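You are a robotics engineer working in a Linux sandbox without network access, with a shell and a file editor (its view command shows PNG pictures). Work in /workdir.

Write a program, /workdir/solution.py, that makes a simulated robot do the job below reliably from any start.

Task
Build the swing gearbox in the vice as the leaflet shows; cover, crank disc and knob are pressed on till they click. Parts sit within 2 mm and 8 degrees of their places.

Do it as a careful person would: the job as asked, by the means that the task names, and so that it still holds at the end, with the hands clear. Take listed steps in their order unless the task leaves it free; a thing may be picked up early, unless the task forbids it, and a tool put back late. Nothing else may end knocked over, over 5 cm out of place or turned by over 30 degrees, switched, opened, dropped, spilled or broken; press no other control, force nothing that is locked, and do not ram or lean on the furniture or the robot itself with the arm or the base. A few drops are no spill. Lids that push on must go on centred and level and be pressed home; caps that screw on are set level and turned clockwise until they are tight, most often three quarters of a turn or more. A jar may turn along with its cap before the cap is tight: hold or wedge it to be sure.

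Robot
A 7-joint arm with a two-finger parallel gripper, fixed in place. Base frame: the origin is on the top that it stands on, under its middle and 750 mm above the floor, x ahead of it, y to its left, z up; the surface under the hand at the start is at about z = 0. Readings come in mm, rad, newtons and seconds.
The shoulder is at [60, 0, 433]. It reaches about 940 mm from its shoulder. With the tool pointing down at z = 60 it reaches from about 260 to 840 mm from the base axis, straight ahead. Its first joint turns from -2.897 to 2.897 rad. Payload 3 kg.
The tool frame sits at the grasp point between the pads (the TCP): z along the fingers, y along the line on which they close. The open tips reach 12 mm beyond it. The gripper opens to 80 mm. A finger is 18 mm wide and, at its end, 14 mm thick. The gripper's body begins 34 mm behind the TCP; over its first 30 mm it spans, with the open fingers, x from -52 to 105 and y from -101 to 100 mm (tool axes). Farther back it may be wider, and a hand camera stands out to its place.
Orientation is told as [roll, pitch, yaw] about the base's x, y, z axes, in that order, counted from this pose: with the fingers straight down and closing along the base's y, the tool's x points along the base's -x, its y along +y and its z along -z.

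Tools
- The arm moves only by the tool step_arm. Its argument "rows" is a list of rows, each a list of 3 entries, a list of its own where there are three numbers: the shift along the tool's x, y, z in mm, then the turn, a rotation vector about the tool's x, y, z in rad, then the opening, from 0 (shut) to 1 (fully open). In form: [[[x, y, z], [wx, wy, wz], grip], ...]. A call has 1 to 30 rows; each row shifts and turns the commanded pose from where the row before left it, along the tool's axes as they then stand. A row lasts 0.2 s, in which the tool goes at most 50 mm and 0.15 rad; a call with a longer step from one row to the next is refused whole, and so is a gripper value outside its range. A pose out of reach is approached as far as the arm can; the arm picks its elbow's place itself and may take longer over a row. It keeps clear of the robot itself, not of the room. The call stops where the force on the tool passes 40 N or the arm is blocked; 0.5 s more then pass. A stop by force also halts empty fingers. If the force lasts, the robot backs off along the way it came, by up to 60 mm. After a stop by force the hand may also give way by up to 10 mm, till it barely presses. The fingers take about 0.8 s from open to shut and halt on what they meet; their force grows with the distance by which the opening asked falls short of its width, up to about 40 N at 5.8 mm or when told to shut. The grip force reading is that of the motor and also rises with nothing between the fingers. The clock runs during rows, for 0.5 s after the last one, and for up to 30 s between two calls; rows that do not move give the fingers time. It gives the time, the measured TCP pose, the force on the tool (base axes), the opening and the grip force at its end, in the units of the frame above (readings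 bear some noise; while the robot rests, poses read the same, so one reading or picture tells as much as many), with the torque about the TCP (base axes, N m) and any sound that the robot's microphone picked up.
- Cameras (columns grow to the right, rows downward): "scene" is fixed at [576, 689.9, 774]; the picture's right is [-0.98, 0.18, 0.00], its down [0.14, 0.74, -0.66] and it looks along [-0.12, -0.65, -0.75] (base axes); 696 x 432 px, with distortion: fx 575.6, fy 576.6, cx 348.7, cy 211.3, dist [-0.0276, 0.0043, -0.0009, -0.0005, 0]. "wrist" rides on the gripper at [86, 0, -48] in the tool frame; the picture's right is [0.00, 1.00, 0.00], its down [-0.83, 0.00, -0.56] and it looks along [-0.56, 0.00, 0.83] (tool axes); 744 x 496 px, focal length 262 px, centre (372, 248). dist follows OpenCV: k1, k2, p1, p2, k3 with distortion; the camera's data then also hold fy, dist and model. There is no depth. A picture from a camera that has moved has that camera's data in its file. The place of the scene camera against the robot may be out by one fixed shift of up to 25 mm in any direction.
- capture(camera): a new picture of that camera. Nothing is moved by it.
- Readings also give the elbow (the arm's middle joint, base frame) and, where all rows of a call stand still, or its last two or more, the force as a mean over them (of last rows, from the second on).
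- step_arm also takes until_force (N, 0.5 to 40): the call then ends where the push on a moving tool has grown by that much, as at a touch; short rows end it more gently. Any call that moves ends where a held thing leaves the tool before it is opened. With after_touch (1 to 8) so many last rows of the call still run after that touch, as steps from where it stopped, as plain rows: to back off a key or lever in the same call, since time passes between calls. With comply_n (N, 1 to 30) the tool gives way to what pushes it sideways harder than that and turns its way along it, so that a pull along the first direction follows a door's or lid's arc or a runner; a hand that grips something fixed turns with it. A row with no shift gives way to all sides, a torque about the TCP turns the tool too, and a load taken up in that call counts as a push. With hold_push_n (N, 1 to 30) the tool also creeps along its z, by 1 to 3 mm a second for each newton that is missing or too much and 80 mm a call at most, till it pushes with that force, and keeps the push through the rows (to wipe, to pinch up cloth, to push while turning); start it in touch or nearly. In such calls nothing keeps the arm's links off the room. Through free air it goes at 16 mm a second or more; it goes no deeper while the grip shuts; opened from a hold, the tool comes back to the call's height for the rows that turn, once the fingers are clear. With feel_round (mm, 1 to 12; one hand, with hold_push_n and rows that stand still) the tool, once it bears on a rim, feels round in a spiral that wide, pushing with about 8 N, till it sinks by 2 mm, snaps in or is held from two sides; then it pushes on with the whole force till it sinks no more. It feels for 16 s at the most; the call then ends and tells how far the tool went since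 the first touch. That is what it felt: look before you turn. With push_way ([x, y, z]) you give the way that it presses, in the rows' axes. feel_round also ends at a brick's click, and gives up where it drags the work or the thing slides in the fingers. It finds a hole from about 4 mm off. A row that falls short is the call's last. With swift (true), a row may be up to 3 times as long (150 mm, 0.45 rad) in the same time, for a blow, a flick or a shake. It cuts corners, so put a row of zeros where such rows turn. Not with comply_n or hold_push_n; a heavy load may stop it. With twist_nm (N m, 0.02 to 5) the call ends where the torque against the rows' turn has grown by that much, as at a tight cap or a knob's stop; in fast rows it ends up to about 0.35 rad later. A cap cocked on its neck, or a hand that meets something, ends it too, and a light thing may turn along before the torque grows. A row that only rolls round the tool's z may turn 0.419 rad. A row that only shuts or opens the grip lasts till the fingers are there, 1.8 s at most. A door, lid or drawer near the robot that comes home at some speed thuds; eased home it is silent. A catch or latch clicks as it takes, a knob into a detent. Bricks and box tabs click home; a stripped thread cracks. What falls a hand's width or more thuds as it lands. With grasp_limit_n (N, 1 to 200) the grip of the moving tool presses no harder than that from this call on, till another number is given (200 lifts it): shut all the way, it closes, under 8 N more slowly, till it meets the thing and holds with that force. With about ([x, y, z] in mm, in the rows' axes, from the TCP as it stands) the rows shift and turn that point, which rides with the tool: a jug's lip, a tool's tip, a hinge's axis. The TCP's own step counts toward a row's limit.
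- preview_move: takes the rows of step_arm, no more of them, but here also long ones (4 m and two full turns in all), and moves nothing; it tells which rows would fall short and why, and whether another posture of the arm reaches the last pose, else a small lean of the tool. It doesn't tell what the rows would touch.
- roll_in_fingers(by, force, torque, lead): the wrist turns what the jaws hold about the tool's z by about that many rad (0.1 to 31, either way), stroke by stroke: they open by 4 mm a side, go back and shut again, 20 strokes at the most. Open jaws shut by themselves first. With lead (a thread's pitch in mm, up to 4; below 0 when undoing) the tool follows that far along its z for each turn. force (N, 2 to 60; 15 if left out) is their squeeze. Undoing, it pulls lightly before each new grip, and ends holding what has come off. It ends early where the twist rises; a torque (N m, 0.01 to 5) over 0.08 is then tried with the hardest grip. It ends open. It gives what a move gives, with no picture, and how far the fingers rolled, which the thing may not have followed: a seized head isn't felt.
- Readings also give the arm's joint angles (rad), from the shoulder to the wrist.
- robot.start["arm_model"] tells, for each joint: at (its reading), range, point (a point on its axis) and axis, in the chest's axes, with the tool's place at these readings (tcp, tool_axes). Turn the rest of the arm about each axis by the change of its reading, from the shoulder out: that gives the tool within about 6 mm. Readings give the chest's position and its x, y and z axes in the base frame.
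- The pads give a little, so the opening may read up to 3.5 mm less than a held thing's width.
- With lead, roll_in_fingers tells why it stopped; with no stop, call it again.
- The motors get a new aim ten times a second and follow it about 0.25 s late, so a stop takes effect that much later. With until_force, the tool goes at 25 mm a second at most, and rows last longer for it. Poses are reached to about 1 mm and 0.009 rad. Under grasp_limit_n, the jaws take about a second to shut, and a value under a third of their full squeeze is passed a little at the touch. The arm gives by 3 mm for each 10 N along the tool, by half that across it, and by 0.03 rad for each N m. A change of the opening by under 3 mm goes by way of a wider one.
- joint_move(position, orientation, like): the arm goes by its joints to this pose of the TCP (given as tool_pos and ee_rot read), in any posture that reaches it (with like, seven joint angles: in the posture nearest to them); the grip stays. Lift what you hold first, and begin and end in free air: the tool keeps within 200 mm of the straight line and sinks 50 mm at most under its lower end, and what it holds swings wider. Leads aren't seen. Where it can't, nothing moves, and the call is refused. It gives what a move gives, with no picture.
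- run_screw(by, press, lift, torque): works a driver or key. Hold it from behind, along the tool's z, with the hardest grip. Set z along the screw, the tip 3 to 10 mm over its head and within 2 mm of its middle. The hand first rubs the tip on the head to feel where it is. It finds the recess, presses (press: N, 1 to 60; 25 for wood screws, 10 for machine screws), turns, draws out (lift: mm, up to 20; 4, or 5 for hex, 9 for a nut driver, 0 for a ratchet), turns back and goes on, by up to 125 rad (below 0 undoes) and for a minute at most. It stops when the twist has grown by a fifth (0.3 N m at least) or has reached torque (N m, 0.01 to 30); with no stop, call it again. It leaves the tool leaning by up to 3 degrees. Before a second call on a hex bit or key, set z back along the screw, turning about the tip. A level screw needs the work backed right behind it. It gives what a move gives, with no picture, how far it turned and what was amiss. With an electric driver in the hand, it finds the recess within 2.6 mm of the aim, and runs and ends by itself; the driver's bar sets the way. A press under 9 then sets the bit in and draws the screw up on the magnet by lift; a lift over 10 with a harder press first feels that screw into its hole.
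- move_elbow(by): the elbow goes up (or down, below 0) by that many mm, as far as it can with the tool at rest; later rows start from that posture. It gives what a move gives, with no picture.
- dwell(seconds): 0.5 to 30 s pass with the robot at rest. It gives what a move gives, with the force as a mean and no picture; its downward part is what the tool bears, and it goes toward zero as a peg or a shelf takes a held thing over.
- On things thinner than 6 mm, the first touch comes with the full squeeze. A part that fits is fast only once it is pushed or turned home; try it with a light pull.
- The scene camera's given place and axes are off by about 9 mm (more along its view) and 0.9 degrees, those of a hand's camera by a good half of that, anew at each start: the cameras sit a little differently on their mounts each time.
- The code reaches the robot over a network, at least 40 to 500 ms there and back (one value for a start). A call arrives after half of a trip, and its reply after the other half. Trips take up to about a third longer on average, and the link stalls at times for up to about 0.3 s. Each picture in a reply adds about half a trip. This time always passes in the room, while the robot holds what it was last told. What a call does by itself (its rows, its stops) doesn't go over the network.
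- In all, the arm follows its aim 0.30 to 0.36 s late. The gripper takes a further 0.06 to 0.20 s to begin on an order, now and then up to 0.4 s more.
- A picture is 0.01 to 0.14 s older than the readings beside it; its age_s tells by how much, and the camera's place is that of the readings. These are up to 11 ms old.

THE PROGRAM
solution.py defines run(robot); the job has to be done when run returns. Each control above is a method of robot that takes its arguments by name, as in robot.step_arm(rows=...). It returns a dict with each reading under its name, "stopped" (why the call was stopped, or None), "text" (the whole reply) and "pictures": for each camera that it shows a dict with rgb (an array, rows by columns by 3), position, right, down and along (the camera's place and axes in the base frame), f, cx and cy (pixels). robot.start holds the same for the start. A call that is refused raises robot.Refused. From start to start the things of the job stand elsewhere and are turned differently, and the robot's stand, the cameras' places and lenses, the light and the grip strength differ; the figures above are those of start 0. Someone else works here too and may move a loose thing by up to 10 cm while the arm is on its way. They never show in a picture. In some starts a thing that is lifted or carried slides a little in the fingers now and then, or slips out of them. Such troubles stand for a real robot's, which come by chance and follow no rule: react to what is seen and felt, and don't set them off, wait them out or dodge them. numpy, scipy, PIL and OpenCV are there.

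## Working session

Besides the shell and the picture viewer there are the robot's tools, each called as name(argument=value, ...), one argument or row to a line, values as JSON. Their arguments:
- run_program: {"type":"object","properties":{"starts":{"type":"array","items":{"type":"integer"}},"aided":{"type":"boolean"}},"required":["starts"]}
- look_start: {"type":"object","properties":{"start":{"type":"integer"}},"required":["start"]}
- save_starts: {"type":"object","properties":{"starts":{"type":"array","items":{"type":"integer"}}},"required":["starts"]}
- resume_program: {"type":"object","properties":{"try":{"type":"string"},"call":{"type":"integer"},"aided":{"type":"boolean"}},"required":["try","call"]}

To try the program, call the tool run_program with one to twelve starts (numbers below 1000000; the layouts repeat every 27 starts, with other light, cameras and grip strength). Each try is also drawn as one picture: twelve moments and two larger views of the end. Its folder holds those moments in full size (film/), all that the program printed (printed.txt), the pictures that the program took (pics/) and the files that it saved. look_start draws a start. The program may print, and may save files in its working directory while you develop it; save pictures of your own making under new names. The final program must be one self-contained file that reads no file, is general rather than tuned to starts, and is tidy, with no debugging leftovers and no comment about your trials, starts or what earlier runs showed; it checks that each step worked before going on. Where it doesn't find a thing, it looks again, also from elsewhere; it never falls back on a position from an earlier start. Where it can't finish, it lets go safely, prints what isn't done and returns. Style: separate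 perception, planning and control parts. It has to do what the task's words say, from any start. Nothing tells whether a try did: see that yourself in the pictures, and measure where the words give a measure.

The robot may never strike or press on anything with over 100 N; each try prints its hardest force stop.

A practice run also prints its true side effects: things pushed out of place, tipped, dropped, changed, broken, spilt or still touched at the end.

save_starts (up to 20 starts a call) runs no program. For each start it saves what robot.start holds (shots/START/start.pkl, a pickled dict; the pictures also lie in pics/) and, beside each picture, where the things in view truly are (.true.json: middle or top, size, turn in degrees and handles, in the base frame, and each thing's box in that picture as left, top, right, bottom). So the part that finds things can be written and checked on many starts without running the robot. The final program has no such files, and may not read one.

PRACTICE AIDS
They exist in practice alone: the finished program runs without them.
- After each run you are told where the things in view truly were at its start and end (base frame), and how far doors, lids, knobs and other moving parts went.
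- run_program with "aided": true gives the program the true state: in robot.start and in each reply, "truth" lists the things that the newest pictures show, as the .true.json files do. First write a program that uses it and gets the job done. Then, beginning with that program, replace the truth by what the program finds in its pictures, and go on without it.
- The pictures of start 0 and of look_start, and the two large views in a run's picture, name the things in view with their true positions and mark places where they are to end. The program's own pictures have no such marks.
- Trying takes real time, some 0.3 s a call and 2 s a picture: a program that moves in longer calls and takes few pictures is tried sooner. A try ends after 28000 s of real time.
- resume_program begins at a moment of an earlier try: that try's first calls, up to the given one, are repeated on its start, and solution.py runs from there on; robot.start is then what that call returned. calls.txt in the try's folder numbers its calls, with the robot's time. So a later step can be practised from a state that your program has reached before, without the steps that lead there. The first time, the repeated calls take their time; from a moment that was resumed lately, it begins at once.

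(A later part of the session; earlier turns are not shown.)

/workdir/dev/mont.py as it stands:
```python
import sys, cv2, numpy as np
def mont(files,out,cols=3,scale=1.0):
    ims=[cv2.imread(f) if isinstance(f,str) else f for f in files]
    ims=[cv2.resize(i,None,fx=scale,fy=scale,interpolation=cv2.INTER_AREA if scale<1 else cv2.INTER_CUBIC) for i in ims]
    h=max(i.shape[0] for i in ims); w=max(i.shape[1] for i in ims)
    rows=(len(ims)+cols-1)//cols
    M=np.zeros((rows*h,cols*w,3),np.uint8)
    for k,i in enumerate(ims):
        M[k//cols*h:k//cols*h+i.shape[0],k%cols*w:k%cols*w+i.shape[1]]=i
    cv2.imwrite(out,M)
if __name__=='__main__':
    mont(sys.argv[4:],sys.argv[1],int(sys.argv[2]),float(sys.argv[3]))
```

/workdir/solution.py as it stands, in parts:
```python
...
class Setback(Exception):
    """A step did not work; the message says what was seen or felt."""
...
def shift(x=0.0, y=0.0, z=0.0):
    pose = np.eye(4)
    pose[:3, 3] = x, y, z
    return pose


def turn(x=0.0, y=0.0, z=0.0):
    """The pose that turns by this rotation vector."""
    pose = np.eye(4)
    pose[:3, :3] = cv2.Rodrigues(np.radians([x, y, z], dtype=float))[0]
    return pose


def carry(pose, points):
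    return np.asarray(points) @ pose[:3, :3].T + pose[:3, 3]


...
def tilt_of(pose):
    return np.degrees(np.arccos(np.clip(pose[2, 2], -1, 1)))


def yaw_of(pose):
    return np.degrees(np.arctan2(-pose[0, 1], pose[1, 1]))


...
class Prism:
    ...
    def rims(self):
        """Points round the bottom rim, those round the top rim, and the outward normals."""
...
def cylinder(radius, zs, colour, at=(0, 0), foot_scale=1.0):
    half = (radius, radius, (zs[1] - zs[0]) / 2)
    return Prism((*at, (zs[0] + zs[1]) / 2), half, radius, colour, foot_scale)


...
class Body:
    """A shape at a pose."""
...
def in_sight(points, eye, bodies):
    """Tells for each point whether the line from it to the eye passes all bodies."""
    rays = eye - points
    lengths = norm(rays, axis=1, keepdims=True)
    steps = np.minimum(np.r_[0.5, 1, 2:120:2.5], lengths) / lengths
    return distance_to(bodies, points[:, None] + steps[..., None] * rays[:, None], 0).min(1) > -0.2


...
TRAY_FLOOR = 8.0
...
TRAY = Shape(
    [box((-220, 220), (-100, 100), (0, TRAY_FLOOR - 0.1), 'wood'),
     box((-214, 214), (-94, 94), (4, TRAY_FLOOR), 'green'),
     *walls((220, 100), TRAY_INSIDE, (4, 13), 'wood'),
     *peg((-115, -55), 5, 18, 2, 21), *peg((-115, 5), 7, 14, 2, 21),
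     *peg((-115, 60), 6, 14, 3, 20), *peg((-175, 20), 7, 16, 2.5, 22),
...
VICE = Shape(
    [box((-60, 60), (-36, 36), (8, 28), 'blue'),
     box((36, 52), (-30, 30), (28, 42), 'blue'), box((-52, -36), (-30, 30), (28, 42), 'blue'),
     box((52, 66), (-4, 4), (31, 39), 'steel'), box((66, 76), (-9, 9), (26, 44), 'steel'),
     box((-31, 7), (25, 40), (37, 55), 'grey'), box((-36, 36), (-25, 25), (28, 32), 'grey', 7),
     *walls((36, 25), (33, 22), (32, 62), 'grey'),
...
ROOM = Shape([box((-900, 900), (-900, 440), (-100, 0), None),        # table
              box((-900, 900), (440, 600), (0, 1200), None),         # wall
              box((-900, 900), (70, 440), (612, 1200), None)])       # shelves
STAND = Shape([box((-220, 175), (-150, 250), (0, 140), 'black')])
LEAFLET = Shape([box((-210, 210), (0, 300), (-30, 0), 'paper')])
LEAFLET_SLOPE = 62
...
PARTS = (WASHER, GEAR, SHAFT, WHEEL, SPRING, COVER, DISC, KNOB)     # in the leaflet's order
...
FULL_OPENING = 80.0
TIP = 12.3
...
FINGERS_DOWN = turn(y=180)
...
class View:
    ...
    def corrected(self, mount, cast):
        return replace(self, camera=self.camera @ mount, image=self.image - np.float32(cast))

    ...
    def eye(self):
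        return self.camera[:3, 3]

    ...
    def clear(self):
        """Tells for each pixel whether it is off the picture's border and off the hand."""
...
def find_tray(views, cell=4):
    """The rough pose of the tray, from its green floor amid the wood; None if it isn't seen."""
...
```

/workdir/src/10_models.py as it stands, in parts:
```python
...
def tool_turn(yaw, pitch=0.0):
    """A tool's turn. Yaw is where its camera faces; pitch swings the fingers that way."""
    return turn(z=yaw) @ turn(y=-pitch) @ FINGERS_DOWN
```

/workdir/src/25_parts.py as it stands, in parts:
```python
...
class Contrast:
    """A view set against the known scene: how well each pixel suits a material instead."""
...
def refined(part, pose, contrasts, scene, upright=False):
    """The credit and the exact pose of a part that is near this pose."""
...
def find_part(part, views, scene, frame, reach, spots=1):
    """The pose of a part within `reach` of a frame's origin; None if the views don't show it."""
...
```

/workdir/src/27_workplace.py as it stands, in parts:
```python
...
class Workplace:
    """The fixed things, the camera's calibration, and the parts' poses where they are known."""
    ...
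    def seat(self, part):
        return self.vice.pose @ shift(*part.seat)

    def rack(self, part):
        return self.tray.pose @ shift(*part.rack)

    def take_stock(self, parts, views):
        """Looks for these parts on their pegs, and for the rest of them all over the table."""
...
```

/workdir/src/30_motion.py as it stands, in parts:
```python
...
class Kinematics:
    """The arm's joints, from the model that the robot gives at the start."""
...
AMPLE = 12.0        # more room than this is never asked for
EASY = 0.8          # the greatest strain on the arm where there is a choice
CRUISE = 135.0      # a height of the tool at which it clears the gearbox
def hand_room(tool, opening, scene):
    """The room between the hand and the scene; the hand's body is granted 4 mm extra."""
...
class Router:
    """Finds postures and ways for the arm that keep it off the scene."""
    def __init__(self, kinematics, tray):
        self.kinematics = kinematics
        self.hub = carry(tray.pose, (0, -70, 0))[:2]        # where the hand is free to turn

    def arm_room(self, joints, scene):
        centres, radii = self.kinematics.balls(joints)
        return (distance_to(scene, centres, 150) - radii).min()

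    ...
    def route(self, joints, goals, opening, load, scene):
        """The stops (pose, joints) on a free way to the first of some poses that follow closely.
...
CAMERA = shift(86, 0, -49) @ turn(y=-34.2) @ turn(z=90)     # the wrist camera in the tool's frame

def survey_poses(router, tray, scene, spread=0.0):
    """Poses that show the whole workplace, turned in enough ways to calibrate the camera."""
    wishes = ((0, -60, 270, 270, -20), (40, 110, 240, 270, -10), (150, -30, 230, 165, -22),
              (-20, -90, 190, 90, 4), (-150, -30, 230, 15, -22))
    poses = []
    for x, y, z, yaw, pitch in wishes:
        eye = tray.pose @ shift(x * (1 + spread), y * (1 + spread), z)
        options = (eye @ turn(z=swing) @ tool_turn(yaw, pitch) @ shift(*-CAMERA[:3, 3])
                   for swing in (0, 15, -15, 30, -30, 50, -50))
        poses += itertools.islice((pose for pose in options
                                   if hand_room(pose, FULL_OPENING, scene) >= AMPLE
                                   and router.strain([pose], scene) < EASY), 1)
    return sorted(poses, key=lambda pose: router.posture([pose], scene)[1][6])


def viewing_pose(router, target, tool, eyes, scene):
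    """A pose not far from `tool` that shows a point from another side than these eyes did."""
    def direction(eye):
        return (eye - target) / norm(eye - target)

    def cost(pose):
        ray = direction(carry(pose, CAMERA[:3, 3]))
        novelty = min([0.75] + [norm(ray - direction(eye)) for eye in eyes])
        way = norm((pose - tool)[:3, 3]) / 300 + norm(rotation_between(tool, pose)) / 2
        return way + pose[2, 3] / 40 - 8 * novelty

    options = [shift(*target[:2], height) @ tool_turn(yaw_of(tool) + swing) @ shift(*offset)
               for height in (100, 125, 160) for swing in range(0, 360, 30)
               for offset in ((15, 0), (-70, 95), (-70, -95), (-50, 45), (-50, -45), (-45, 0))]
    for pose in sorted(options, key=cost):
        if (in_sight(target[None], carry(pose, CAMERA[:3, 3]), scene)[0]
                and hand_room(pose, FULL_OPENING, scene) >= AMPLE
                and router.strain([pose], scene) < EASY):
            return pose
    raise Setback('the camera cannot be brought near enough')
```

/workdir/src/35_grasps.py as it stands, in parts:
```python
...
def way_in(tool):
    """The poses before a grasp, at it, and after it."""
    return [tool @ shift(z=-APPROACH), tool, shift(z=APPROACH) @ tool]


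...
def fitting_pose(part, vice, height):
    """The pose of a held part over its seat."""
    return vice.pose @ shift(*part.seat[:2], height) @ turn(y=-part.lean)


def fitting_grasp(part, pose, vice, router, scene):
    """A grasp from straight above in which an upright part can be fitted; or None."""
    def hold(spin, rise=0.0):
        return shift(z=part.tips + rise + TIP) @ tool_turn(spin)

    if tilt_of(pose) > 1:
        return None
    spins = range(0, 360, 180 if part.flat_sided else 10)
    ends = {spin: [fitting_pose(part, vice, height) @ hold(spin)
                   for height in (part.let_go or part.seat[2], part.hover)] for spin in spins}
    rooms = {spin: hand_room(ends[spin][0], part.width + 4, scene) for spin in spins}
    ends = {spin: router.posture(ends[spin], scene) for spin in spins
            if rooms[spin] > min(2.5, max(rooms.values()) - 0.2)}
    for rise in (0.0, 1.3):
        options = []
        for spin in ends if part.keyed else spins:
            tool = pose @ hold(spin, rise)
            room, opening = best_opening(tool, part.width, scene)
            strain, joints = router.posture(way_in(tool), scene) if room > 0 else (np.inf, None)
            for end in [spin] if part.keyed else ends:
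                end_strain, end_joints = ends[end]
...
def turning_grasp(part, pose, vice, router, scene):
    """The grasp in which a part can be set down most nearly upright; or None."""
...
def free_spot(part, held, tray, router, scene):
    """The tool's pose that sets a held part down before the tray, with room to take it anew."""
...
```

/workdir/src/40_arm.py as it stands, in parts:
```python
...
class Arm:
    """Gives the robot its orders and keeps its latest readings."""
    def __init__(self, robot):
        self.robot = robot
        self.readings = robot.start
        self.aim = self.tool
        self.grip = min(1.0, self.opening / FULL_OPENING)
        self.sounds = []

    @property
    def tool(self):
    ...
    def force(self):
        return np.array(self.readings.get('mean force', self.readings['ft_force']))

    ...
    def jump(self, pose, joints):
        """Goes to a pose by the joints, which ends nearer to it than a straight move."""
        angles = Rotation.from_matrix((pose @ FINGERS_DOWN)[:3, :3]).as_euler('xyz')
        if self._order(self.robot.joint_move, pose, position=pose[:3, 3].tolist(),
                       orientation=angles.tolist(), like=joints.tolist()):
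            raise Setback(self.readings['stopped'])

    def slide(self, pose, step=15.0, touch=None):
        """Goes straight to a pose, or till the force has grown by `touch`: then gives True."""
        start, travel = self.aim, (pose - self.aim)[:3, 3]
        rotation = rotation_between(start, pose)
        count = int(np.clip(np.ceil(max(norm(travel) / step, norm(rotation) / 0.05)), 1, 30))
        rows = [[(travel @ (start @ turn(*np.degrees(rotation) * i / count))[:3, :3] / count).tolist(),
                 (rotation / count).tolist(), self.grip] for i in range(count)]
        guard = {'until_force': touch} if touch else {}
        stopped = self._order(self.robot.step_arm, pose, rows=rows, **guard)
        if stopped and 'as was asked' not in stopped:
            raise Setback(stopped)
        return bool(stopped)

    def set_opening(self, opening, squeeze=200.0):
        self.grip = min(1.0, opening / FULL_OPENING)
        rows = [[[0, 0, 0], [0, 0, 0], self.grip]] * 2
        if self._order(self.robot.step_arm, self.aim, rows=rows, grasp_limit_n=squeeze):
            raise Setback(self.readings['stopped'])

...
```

```bash
cd /workdir && cat > src/50_job.py <<'E'
# ======================================================================================
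# The job
# ======================================================================================

SEARCH = [(0, 0)] + [(radius * np.cos(angle), radius * np.sin(angle))
                     for radius, count in ((1.2, 6), (2.4, 10))
                     for angle in np.linspace(0, 2 * np.pi, count, endpoint=False)]


class Job:
    def __init__(self, robot):
        self.arm = Arm(robot)
        self.kinematics = Kinematics(robot.start)
        self.router = self.place = None
        self.part = self.held = None        # what is in the hand, and its pose in the tool's frame
        self.fitted = []

    # ---- Getting about and looking ----

    def go(self, poses, scene=None):
        """Goes by a free way to the first of some poses, in a posture that suits them all."""
        load = carry(self.held, self.part.shape.points) if self.part else np.zeros((0, 3))
        scene = scene or self.place.scene()
        for stop in self.router.route(self.arm.joints, poses, self.arm.opening, load, scene):
            self.arm.jump(*stop)

    def look(self):
        return self.place.corrected(self.arm.view('wrist'))

    def look_at(self, point, count, without):
        """Views of a point from several sides."""
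        views = []
        for _ in range(count):
            eyes = [view.eye for view in views]
            self.go([viewing_pose(self.router, point, self.arm.tool, eyes, self.place.scene(),
                                  self.place.scene(without))])
            views.append(self.look())
        return views

    def survey(self, tray, scene, spread):
        views = []
        for pose in survey_poses(self.router, tray, scene, spread):
            self.go([pose], scene)
            views.append(self.arm.view('wrist'))
        return views

    def get_bearings(self):
        """Finds the tray, surveys the table, calibrates the camera and takes stock of the parts."""
        views = [self.arm.view('scene')]
        for swing in (0, 60, -120):
            if swing:
                self.arm.slide(self.arm.aim @ turn(z=swing))
            views.append(self.arm.view('wrist'))
            if (pose := find_tray(views)) is not None:
                break
        else:
            raise Setback('the tray is not seen')
        way = (pose @ shift(*HUB) - self.arm.tool)[:2, 3]
        self.arm.slide(shift(*way * min(1, 120 / norm(way)), 200 - self.arm.tool[2, 3]) @ self.arm.tool)
        views.append(self.arm.view('wrist'))
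        for spread in (0, -0.3, 0.3):
            if (better := find_tray(views[-5:])) is not None:
                pose = better
            tray = Body(TRAY, pose)
            self.router = Router(self.kinematics, tray)
            views = self.survey(tray, cautious_scene(tray), spread)
            try:
                self.place = Workplace(views)
                break
            except Setback as setback:
                print(f'Looking again: {setback}.')
        else:
            raise Setback('the camera could not be calibrated on the tray')
        self.router = Router(self.kinematics, self.place.tray)
        self.place.take_stock(PARTS, [self.place.corrected(view) for view in views])

    def locate(self, part):
        """Measures a loose part from close by, after a search if it isn't where it was."""
        place = self.place
        for spread in (0, 0.35, -0.35, None):
            for _ in range(2 if part in place.poses else 0):
                middle = carry(place.poses[part], part.shape.middle)
                views = self.look_at(middle, 3, part)
                pose = find_part(part, views, place.scene(part), shift(*middle[:2]), (130, 130), 2)
                if pose is None:
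                    break
                place.poses[part] = pose
                if norm(carry(pose, part.shape.middle) - middle) < 25:
                    return
            if spread is not None:
                views = self.survey(place.tray, place.scene(), spread)
                place.take_stock([part], [place.corrected(view) for view in views])
        raise Setback('it is nowhere to be seen')

    # ---- Handling a part ----

    def pick(self, part, grasp):
        arm, place = self.arm, self.place
        before, _, after = way_in(grasp.tool)
        arm.set_opening(grasp.opening)
        self.go(way_in(grasp.tool))
        view, scene = self.look(), place.scene(part)
        belief, pose = refined(part, place.poses[part], [Contrast(view, scene)], scene, upright=True)
        note('pregrasp', belief, (pose - place.poses[part])[:3, 3])
        if belief < -1.5 or norm((pose - place.poses[part])[:3, 3]) > 2:
            raise Setback('it has moved')
        if arm.slide(grasp.tool @ shift(z=-3), touch=5):
            arm.slide(before)
            raise Setback('the fingers met something on the way to it')
        arm.settle(grasp.tool)
        self.held = inv(arm.tool) @ grasp.part_pose
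        self.held[1, 3] = 0
        arm.set_opening(0, part.squeeze)
        if not -3.5 < arm.opening - grasp.width < 1.5:
            arm.set_opening(grasp.opening)
            arm.slide(before)
            raise Setback('the fingers did not close on it as expected')
        self.part = part
        del place.poses[part]
        self.look()
        arm.slide(after)
        self.look()

    def check_hold(self, width):
        if self.arm.opening < width - 3.6:
            self.place.poses[self.part] = shift(*self.arm.tool[:2, 3], TRAY_FLOOR)
            self.part = None
            raise Setback('it slipped out of the fingers')

    def release(self, gap):
        arm = self.arm
        self.place.poses[self.part] = arm.tool @ self.held
        self.part = None
        arm.set_opening(arm.opening + gap)
        arm.slide(arm.aim @ shift(z=-APPROACH - 10))

    def set_down(self):
        tool = free_spot(self.part, self.held, self.place.tray, self.router, self.place.scene())
        self.go([shift(z=12) @ tool, *way_in(tool)])
        self.look()
        self.arm.slide(tool, touch=3)
        self.release(9)

    def insert(self, part):
        arm = self.arm

        def tool_at(height, offset=(0, 0)):
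            return fitting_pose(part, self.place.vice, height) @ inv(self.held) @ shift(*offset)

        end = part.let_go or part.seat[2]
        self.go([tool_at(part.hover), tool_at(end)])
        self.check_hold(part.width)
        self.look()
        if arm.slide(tool_at(part.entry + 5), touch=5):
            raise Setback('it met something above its place')
        for offset in SEARCH:
            arm.settle(tool_at(part.entry + 2, offset))
            if offset == (0, 0):
                self.look()
            arm.settle(tool_at(part.entry - 3.5, offset), once=True)
            note('entry', offset, arm.force, (inv(self.place.seat(part)) @ arm.tool @ self.held)[:3, 3])
            if arm.force[2] < 4:
                break
        else:
            raise Setback('it does not slip on')
        arm.sounds.clear()
        if part.let_go:
            arm.slide(tool_at(end, offset), touch=6)
        else:
            arm.slide(tool_at(end - 5, offset), step=2, touch=12 if part.clicks else 5)
        note('seat', arm.sounds, arm.force, (inv(self.place.seat(part)) @ arm.tool @ self.held)[:3, 3])
        self.look()
        self.release(5)

    def inspect(self, part):
        place = self.place
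        place.poses[part] = place.seat(part)
        self.arm.set_opening(FULL_OPENING)
        views = self.look_at(carry(place.seat(part), (0, 0, part.shape.high[2])), 2, part)
        scene = place.scene(part)
        belief, pose = refined(part, place.seat(part), [Contrast(view, scene) for view in views], scene)
        error = inv(place.seat(part)) @ pose
        note('inspect', belief, error[:3, 3], tilt_of(error), yaw_of(error))

    def fit(self, part):
        place = self.place
        for _ in range(5):
            if part not in place.poses or abs(place.poses[part] - place.rack(part)).max() > 2:
                self.arm.set_opening(FULL_OPENING)
                self.locate(part)
            how = part, place.poses[part], place.vice, self.router, place.scene(part)
            grasp = fitting_grasp(*how) or turning_grasp(*how)
            if grasp is None:
                raise Setback('the fingers cannot get at it')
            note('grasp', part.name, grasp.for_fitting, tilt_of(place.poses[part]), tilt_of(grasp.tool))
            self.pick(part, grasp)
            if grasp.for_fitting:
                self.insert(part)
                self.inspect(part)
                self.fitted.append(part)
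                return
            self.set_down()

    def build(self):
        self.get_bearings()
        for part in PARTS:
            for _ in range(3):
                try:
                    self.fit(part)
                    break
                except Setback as setback:
                    print(f'{part.name}: {setback}')
                    if self.part:
                        return


def run(robot):
    Job(robot).build()
E
python - <<'E'
p='/workdir/src/30_motion.py'; s=open(p).read()
def rep(a,b):
    global s
    assert a in s,a
    s=s.replace(a,b)
rep("self.hub = carry(tray.pose, (0, -70, 0))[:2]        # where the hand is free to turn","self.hub = carry(tray.pose, HUB)")
rep("EASY = 0.8 ","HUB = (0, -70, 0)   # over this point of the tray the hand is free to turn\nEASY = 0.8 ")
rep("def viewing_pose(router, target, tool, eyes, scene):","def viewing_pose(router, target, tool, eyes, scene, hiders):")
rep("in_sight(target[None], carry(pose, CAMERA[:3, 3]), scene)[0]","in_sight(around, carry(pose, CAMERA[:3, 3]), hiders).mean() > 0.6")
rep("    options = [shift(*target[:2], height)","    around = target + cylinder(7, (0, 0), None).rims[0]\n    options = [shift(*target[:2], height)")
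rep("(-50, -45), (-45, 0))]","(-50, -45), (-45, 0))]")
rep('''def survey_poses''','''def cautious_scene(tray):
    """What may be in the way while only the tray has been seen."""
    leaflets = [Body(LEAFLET, tray.pose @ shift(x, 172) @ turn(x=LEAFLET_SLOPE)) for x in (-120, 120)]
    return [tray, Body(VICE, tray.pose), Body(ROOM, tray.pose), Body(STAND, np.eye(4)), *leaflets]


def survey_poses''')
open(p,'w').write(s)
p='/workdir/src/40_arm.py'; s=open(p).read()
rep('''    def slide(self''','''    def settle(self, pose, once=False):
        """Goes to a pose close by, and corrects what it misses it by."""
        for _ in range(1 if once else 3):
            self.jump(shift(*self.bias) @ pose, self.joints)
            miss = (pose - self.tool)[:3, 3]
            note('  settle', miss)
            if once or norm(miss[:2]) < 0.3 and abs(miss[2]) < 0.5 or norm(self.force) > 3:
                break
            self.bias += 0.7 * miss

    def slide(self''')
rep("        self.sounds = []\n","        self.sounds = []\n        self.bias = np.zeros(3)\n")
rep('''        for _ in range(1 if once else 3):''','''        if not once:
            self.bias = np.zeros(3)
        for _ in range(1 if once else 3):''')
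open(p,'w').write(s)
E
cat > dev/spy.py <<'E'


# ---- development only
import pickle as _pk, time as _time, sys as _sys, traceback as _tb
np.set_printoptions(precision=2,suppress=True,linewidth=200)
_LOG=open('notes.txt','w')
def note(*a): print('#',*['%.2f'%x if isinstance(x,(float,np.floating)) else np.array(x) if isinstance(x,tuple) else x for x in a],file=_LOG,flush=True)
class Spy:
    def __init__(s,robot):
        s.r=robot; s.start=robot.start; s.Refused=robot.Refused; s.log=[]; s.last=robot.start; s.truth={}; s.n=0; s.note(robot.start); s.job=None
    def note(s,o):
        for t in o.get('truth') or []: s.truth[t['name']]=dict(t,n=s.n)
    def state(s):
        j=s.job
        if j is None or j.place is None: return None
        pl=j.place
        return dict(tray=pl.tray.pose,vice=pl.vice.pose,mount=pl.mount,cast=pl.cast,leaflet=pl.obstacles[2].pose,poses={p.name:P.copy() for p,P in pl.poses.items()},part=j.part and j.part.name,held=None if j.held is None else j.held.copy(),fitted=[p.name for p in j.fitted])
    def __getattr__(s,name):
        def call(**kw):
            f=_sys._getframe(1); st=[]; part=None
            while f:
                st.append(f.f_code.co_name)
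                if part is None and isinstance(f.f_locals.get('part'),Part): part=f.f_locals['part'].name
                f=f.f_back
            st=[x for x in st[:st.index('build') if 'build' in st else 4][::-1] if x not in('_order','view','fit')]
            try: o=getattr(s.r,name)(**kw)
            except s.Refused as e: note('REFUSED',name,str(e)); raise
            s.n+=1; s.note(o); tag='/'.join(st)
            if name=='capture':
                pic=dict(o['pictures'][kw['camera']]); f=f'x{len(s.log):03d}.png'; cv2.imwrite(f,pic.pop('rgb')[...,::-1])
                s.log.append(dict(pic,file=f,tag=tag,part=part,n=s.n,truth=dict(s.truth),state=s.state(),read={k:v for k,v in s.last.items() if k not in('pictures','truth','text','arm_model')}))
                print(s.n,tag,f,file=_LOG,flush=True)
            else:
                s.last=o; P=shift(*o['tool_pos']); P[:3,:3]=Rotation.from_euler('xyz',o['ee_rot']).as_matrix(); P=P@FINGERS_DOWN; ex=''
                if s.job and s.job.place:
                    P=inv(s.job.place.vice.pose)@P; r=s.job.router.arm_room(np.array(o['joint angles']),s.job.place.obstacles); ex=' ARM%.0f'%r if r<20 else ''
                extra=[l for l in o['text'].splitlines() if 'heard' in l]
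                print(s.n,'%.0fs'%o['time_s'],tag,P[:3,3].round(1),'y%.0f'%yaw_of(P),'F',np.array(o['ft_force']).round(0),'w',o['grip_width'],'q3 %.1f'%o['joint angles'][2]+ex,(o['stopped'] or '')[:110],*extra,file=_LOG,flush=True)
            return o
        return call
_Job=Job; _run=run
def Job(robot):
    robot.job=_Job(robot); return robot.job
def run(robot):
    spy=Spy(robot)
    try: _run(spy)
    except Exception: note(_tb.format_exc()); raise
    finally: _pk.dump(spy.log,open('log.pkl','wb')); note('cpu',_time.process_time())
E
cat > mk.sh <<'E'
cd /workdir; cat src/*.py dev/spy.py $1 > solution.py
E
sh mk.sh; echo "def note(*a): pass" >> dev/lib.py; python -c "
import ast;ast.parse(open('/workdir/solution.py').read())"
```

```text
(no output)
```

run_program(
  starts=[0,14],
  aided=true,
)

```text
start 0: the program ran to its end; ended at 50 s after 28 calls; force stops 0; side effects: gb housing is still touched; gb washer is still touched; picture: runs/018_start0/film.png
truly, at the start (base frame, mm): thrust washer middle [583.0, 286.0, 20.0], turned -135.0 degrees; crank gear middle [351.0, 190.0, 21.0], turned -141.0 degrees; clutch shaft middle [626.0, 244.0, 42.0], turned -135.0 degrees; worm wheel middle [679.0, 276.0, 20.0], turned -135.0 degrees; clutch spring middle [665.0, 205.0, 20.0], turned -135.0 degrees; gearbox cover middle [467.0, 35.0, 21.0], turned -135.0 degrees; crank disc middle [631.0, 165.0, 16.0], turned -175.0 degrees; pull knob middle [521.0, 326.0, 11.0], turned -154.0 degrees; gearbox housing middle [535.0, 160.0, 35.0], turned -135.0 degrees; gearbox tray middle [541.0, 166.0, 11.0], turned -135.0 degrees
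truly, at the end (base frame, mm): thrust washer middle [533.0, 158.0, 65.0], turned -175.0 degrees; crank gear middle [351.0, 190.0, 21.0], turned -141.0 degrees; clutch shaft middle [626.0, 244.0, 42.0], turned -135.0 degrees; worm wheel middle [679.0, 276.0, 20.0], turned -135.0 degrees; clutch spring middle [665.0, 205.0, 20.0], turned -135.0 degrees; gearbox cover middle [467.0, 35.0, 21.0], turned -135.0 degrees; crank disc middle [631.0, 165.0, 16.0], turned -175.0 degrees; pull knob middle [521.0, 326.0, 11.0], turned -154.0 degrees; gearbox housing middle [535.0, 160.0, 35.0], turned -135.0 degrees; gearbox tray middle [541.0, 166.0, 11.0], turned -135.0 degrees; gearbox leaflet middle [657.0, -90.0, 133.0], turned -127.0 degrees
thrust washer: it met something above its place

start 14: the program ran to its end; ended at 49 s after 30 calls; force stops 0; side effects: gb housing is still touched; gb washer is still touched; picture: runs/018_start14/film.png
truly, at the start (base frame, mm): thrust washer middle [335.0, 210.0, 20.0], turned 0.0 degrees; crank gear middle [486.0, 144.0, 21.0], turned -60.0 degrees; clutch shaft middle [335.0, 270.0, 42.0], turned 0.0 degrees; worm wheel middle [275.0, 285.0, 20.0], turned 0.0 degrees; clutch spring middle [335.0, 325.0, 20.0], turned 0.0 degrees; gearbox cover middle [595.0, 305.0, 21.0], turned 0.0 degrees; crank disc middle [556.0, 121.0, 8.0], turned 176.0 degrees; pull knob middle [437.0, 362.0, 24.0], turned -91.0 degrees; gearbox housing middle [458.0, 265.0, 35.0], turned 0.0 degrees
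truly, at the end (base frame, mm): thrust washer middle [460.0, 265.0, 65.0], turned 100.0 degrees; crank gear middle [486.0, 144.0, 21.0], turned -60.0 degrees; clutch shaft middle [335.0, 270.0, 42.0], turned 0.0 degrees; worm wheel middle [275.0, 285.0, 20.0], turned 0.0 degrees; clutch spring middle [335.0, 325.0, 20.0], turned 0.0 degrees; gearbox cover middle [595.0, 305.0, 21.0], turned 0.0 degrees; crank disc middle [556.0, 121.0, 8.0], turned 176.0 degrees; pull knob middle [437.0, 362.0, 24.0], turned -91.0 degrees; gearbox housing middle [458.0, 265.0, 35.0], turned 0.0 degrees; gearbox tray middle [450.0, 265.0, 11.0], turned 0.0 degrees; gearbox leaflet middle [559.0, 545.0, 133.0], turned -7.0 degrees
thrust washer: it met something above its place
```

```bash
cd /workdir && tail -n +14 runs/018_start0/notes.txt; cd dev; python - <<'E'
from lib import *
v=Body(VICE,np.eye(4))
for lean in (0,6,8,10,12):
  for h in (44,41,40):
    print(lean,h,[round(float(hand_room(shift(11,0,h)@turn(y=-lean)@shift(z=TIP-.5)@tool_turn(s),15,[v])),1) for s in range(0,100,10)])
E
```

```text
14 get_bearings/survey x007.png
# grasp thrust washer True 0.00 180.00
15 31s pick/set_opening [-91.7 -10.1 151.6] y15 F [-0. -0.  0.] w 27.5 q3 0.0 
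16 36s pick/go/jump [-115.4  -55.    64.3] y-140 F [ 0.  1. -1.] w 27.5 q3 0.0 
17 pick/look x008.png
# pregrasp 3.43 [ 0.19 -0.17  0.  ]
18 39s pick/slide [-114.5  -54.5   32.6] y-140 F [-1. -0.  0.] w 27.5 q3 0.0 
19 40s pick/settle/jump [-115.1  -55.    29.6] y-140 F [ 0.  0. -0.] w 27.5 q3 0.0 
#   settle [-0.15 -0.15 -0.02]
20 41s pick/set_opening [-115.   -55.    29.3] y-140 F [-0.  0.  0.] w 14.7 q3 0.0 
21 pick/look x009.png
22 43s pick/slide [-115.1  -54.9   65.6] y-140 F [-0.  0.  1.] w 14.7 q3 0.0 
23 pick/look x010.png
24 45s insert/go/jump [-115.3  -55.1   94. ] y-140 F [-1. -0.  0.] w 14.7 q3 0.0 
25 47s insert/go/jump [ 8.9  0.1 94. ] y-180 F [ 0.  0. -1.] w 14.7 q3 0.0 
26 48s insert/go/jump [ 8.6 -0.1 83.7] y-180 F [ 0.  1. -0.] w 14.7 q3 0.0 
27 insert/look x011.png
28 50s insert/slide [ 9.7  0.6 74.5] y-180 F [0. 0. 1.] w 14.7 q3 0.0 stopped in row 2: the force on the tool changed by as much as was asked; the commanded pose now lies on the ro
# cpu 10.98
0 44 [-0.3, -1.4, -1.4, -1.5, -0.8, -0.8, -1.5, -1.4, -1.4, -0.3]
0 41 [-1.4, -1.5, -1.4, -1.5, -1.1, -1.1, -1.5, -1.4, -1.5, -1.4]
0 40 [-1.4, -1.5, -1.4, -1.5, -1.1, -1.1, -1.5, -1.4, -1.5, -1.4]
6 44 [-0.3, -1.4, -1.4, -1.5, -0.9, -0.0, -0.9, -1.1, -0.6, 0.4]
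6 41 [-1.4, -1.5, -1.4, -1.5, -1.1, -1.1, -0.9, -1.1, -0.6, 0.4]
6 40 [-1.4, -1.5, -1.4, -1.5, -1.5, -1.1, -0.9, -1.1, -0.6, 0.4]
8 44 [-0.3, -1.5, -1.4, -1.5, -0.9, -0.1, -0.7, -0.9, -0.4, 0.4]
8 41 [-1.4, -1.5, -1.4, -1.5, -1.3, -1.1, -0.7, -1.0, -0.4, 0.4]
8 40 [-1.4, -1.5, -1.4, -1.5, -1.5, -1.1, -0.7, -1.0, -0.4, 0.4]
10 44 [-0.5, -1.5, -1.4, -1.5, -0.9, -0.1, -0.5, -0.6, -0.3, 0.5]
10 41 [-1.4, -1.5, -1.4, -1.5, -1.5, -1.1, -0.5, -0.9, -0.3, 0.5]
10 40 [-1.4, -1.5, -1.4, -1.5, -1.5, -1.1, -0.5, -1.2, -0.3, -0.0]
12 44 [-1.0, -1.5, -1.4, -1.5, -0.9, -0.1, -0.2, -0.4, -0.1, 0.7]
12 41 [-1.4, -1.5, -1.4, -1.5, -1.5, -1.1, -0.2, -1.1, -0.1, 0.2]
12 40 [-1.4, -1.5, -1.4, -1.5, -1.5, -1.1, -0.2, -1.1, -0.3, -0.0]
```

```bash
cd /workdir && sed -i 's/part.width + 4, scene) for spin/part.width - 1, scene) for spin/; s/if rooms\[spin\] > min(2.5, max/if rooms[spin] > min(4.5, max/' src/35_grasps.py && sed -i 's/lean=8/lean=10/' src/10_models.py && sh mk.sh && cd dev && python - <<'E'
from lib import *
sc=[Body(VICE,np.eye(4))]
for p in PARTS:
    for w in (-1,4): print(p.name,w,[round(float(hand_room(fitting_pose(p,sc[0],p.let_go or p.seat[2])@shift(z=TIP+p.tips)@tool_turn(s),p.width+w,sc)),1) for s in range(0,190,10)])
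    sc.append(Body(p.shape,shift(*p.seat)))
E
```

```text
thrust washer -1 [-1.4, -1.5, -1.4, -1.5, -1.5, -1.1, -0.5, -0.9, -0.3, 0.5, -0.3, -0.9, -0.5, -1.1, -1.5, -1.5, -1.4, -1.5, -1.4]
thrust washer 4 [-1.1, -1.5, -1.5, -1.5, -1.4, -1.5, -1.5, -1.5, -1.7, -1.8, -1.7, -1.5, -1.5, -1.5, -1.4, -1.5, -1.5, -1.5, -1.1]
crank gear -1 [4.6, 3.9, 3.7, 3.8, 4.3, 4.3, 3.8, 3.7, 3.9, 4.6, 3.9, 3.7, 3.8, 4.3, 4.3, 3.8, 3.7, 3.9, 4.6]
crank gear 4 [2.3, 1.9, 1.9, 2.3, 3.1, 3.1, 2.3, 1.9, 1.9, 2.3, 1.9, 1.9, 2.3, 3.1, 3.1, 2.3, 1.9, 1.9, 2.3]
clutch shaft -1 [11.3, 10.7, 9.7, 7.9, 5.6, 2.9, 1.4, 1.8, 2.9, 3.3, 2.9, 1.8, 1.4, 2.9, 5.6, 7.9, 9.7, 10.7, 11.3]
clutch shaft 4 [10.4, 10.2, 9.7, 7.9, 5.6, 2.8, -0.1, -0.6, 0.4, 0.8, 0.4, -0.6, -0.1, 2.8, 5.6, 7.9, 9.7, 10.2, 10.4]
worm wheel -1 [2.5, 2.5, 2.5, 2.5, 2.5, 2.5, -0.9, -3.0, -3.0, -2.9, -3.0, -3.0, -0.9, 2.5, 2.5, 2.5, 2.5, 2.5, 2.5]
worm wheel 4 [2.5, 2.5, 2.5, 2.5, 2.5, 2.5, -0.8, -3.2, -3.0, -2.9, -3.0, -3.2, -0.8, 2.5, 2.5, 2.5, 2.5, 2.5, 2.5]
clutch spring -1 [2.2, 2.2, 2.2, 2.2, 2.2, 2.2, -0.8, -1.1, -0.1, 0.3, -0.1, -1.1, -0.8, 2.2, 2.2, 2.2, 2.2, 2.2, 2.2]
clutch spring 4 [2.5, 2.5, 2.5, 2.5, 3.0, 2.5, -0.8, -3.4, -2.5, -2.1, -2.5, -3.4, -0.8, 2.5, 3.0, 2.5, 2.5, 2.5, 2.5]
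gearbox cover -1 [1.0, 1.0, 1.0, 1.0, 1.0, 1.0, 1.0, 1.0, 1.0, 1.0, 1.0, 1.0, 1.0, 1.0, 1.0, 1.0, 1.0, 1.0, 1.0]
gearbox cover 4 [2.2, 1.2, 1.0, 1.0, 1.0, 1.0, 1.0, 1.0, 1.0, 1.0, 1.0, 1.0, 1.0, 1.0, 1.0, 1.0, 1.0, 1.2, 2.2]
crank disc -1 [1.8, 1.8, 1.8, 1.8, 1.8, 2.6, 0.0, -2.7, -1.9, -2.3, -1.9, -2.7, 0.0, 2.6, 1.8, 1.8, 1.8, 1.8, 1.8]
crank disc 4 [1.8, 1.8, 1.8, 1.8, 1.8, 1.8, 0.0, -2.8, -1.5, -1.6, -1.5, -2.8, 0.0, 1.8, 1.8, 1.8, 1.8, 1.8, 1.8]
pull knob -1 [5.1, 5.1, 5.1, 5.1, 5.1, 5.1, 5.1, 5.1, 5.1, 5.1, 5.1, 5.1, 5.1, 5.1, 5.1, 5.1, 5.1, 5.1, 5.1]
pull knob 4 [7.6, 7.6, 7.6, 7.6, 7.6, 7.6, 7.6, 6.0, 5.7, 6.1, 5.7, 6.0, 7.6, 7.6, 7.6, 7.6, 7.6, 7.6, 7.6]
```

run_program(
  starts=[0,14],
  aided=true,
)

```text
start 0: the program ran to its end; ended at 50 s after 28 calls; force stops 0; side effects: gb housing is still touched; gb washer is still touched; picture: runs/019_start0/film.png
truly, at the start (base frame, mm): thrust washer middle [583.0, 286.0, 20.0], turned -135.0 degrees; crank gear middle [351.0, 190.0, 21.0], turned -141.0 degrees; clutch shaft middle [626.0, 244.0, 42.0], turned -135.0 degrees; worm wheel middle [679.0, 276.0, 20.0], turned -135.0 degrees; clutch spring middle [665.0, 205.0, 20.0], turned -135.0 degrees; gearbox cover middle [467.0, 35.0, 21.0], turned -135.0 degrees; crank disc middle [631.0, 165.0, 16.0], turned -175.0 degrees; pull knob middle [521.0, 326.0, 11.0], turned -154.0 degrees; gearbox housing middle [535.0, 160.0, 35.0], turned -135.0 degrees; gearbox tray middle [541.0, 166.0, 11.0], turned -135.0 degrees
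truly, at the end (base frame, mm): thrust washer middle [533.0, 159.0, 59.0], turned -124.0 degrees; crank gear middle [351.0, 190.0, 21.0], turned -141.0 degrees; clutch shaft middle [626.0, 244.0, 42.0], turned -135.0 degrees; worm wheel middle [679.0, 276.0, 20.0], turned -135.0 degrees; clutch spring middle [665.0, 205.0, 20.0], turned -135.0 degrees; gearbox cover middle [467.0, 35.0, 21.0], turned -135.0 degrees; crank disc middle [631.0, 165.0, 16.0], turned -175.0 degrees; pull knob middle [521.0, 326.0, 11.0], turned -154.0 degrees; gearbox housing middle [535.0, 160.0, 35.0], turned -135.0 degrees; gearbox tray middle [541.0, 166.0, 11.0], turned -135.0 degrees; gearbox leaflet middle [657.0, -90.0, 133.0], turned -127.0 degrees
thrust washer: it met something above its place

start 14: the program ran to its end; ended at 406 s after 267 calls; force stops 1, the hardest at 40 N; side effects: none; picture: runs/019_start14/film.png
truly, at the start (base frame, mm): thrust washer middle [335.0, 210.0, 20.0], turned 0.0 degrees; crank gear middle [486.0, 144.0, 21.0], turned -60.0 degrees; clutch shaft middle [335.0, 270.0, 42.0], turned 0.0 degrees; worm wheel middle [275.0, 285.0, 20.0], turned 0.0 degrees; clutch spring middle [335.0, 325.0, 20.0], turned 0.0 degrees; gearbox cover middle [595.0, 305.0, 21.0], turned 0.0 degrees; crank disc middle [556.0, 121.0, 8.0], turned 176.0 degrees; pull knob middle [437.0, 362.0, 24.0], turned -91.0 degrees; gearbox housing middle [458.0, 265.0, 35.0], turned 0.0 degrees
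truly, at the end (base frame, mm): thrust washer middle [516.0, 270.0, 34.0], turned 63.0 degrees; clutch shaft middle [400.0, 261.0, 19.0], turned -136.0 degrees; worm wheel middle [407.0, 262.0, 22.0], turned -93.0 degrees; crank disc middle [416.0, 297.0, 16.0], turned -80.0 degrees; pull knob middle [438.0, 269.0, 30.0], turned -134.0 degrees; gearbox housing middle [513.0, 271.0, 35.0], turned -1.0 degrees; gearbox tray middle [451.0, 265.0, 11.0], turned 0.0 degrees; gearbox leaflet middle [559.0, 545.0, 133.0], turned -7.0 degrees; blue work shorts middle [905.0, 340.0, 29.0], its own corners (two of the hem, then the upper outer ends) [[951.0, 306.0, 2.0], [940.0, 402.0, 1.0], [946.0, 408.0, 35.0], [992.0, 341.0, 1.0]], the middle of its top edge [894.0, 429.0, 55.0], 24% lying open
crank gear: the camera cannot be brought near enough
crank gear: the camera cannot be brought near enough
crank gear: the camera cannot be brought near enough
gearbox cover: the force on the tool passed its limit at 40 N (the readings are from after the stop); the commanded pose is now the measured one
gearbox cover: it has moved
gearbox cover: it has moved
```

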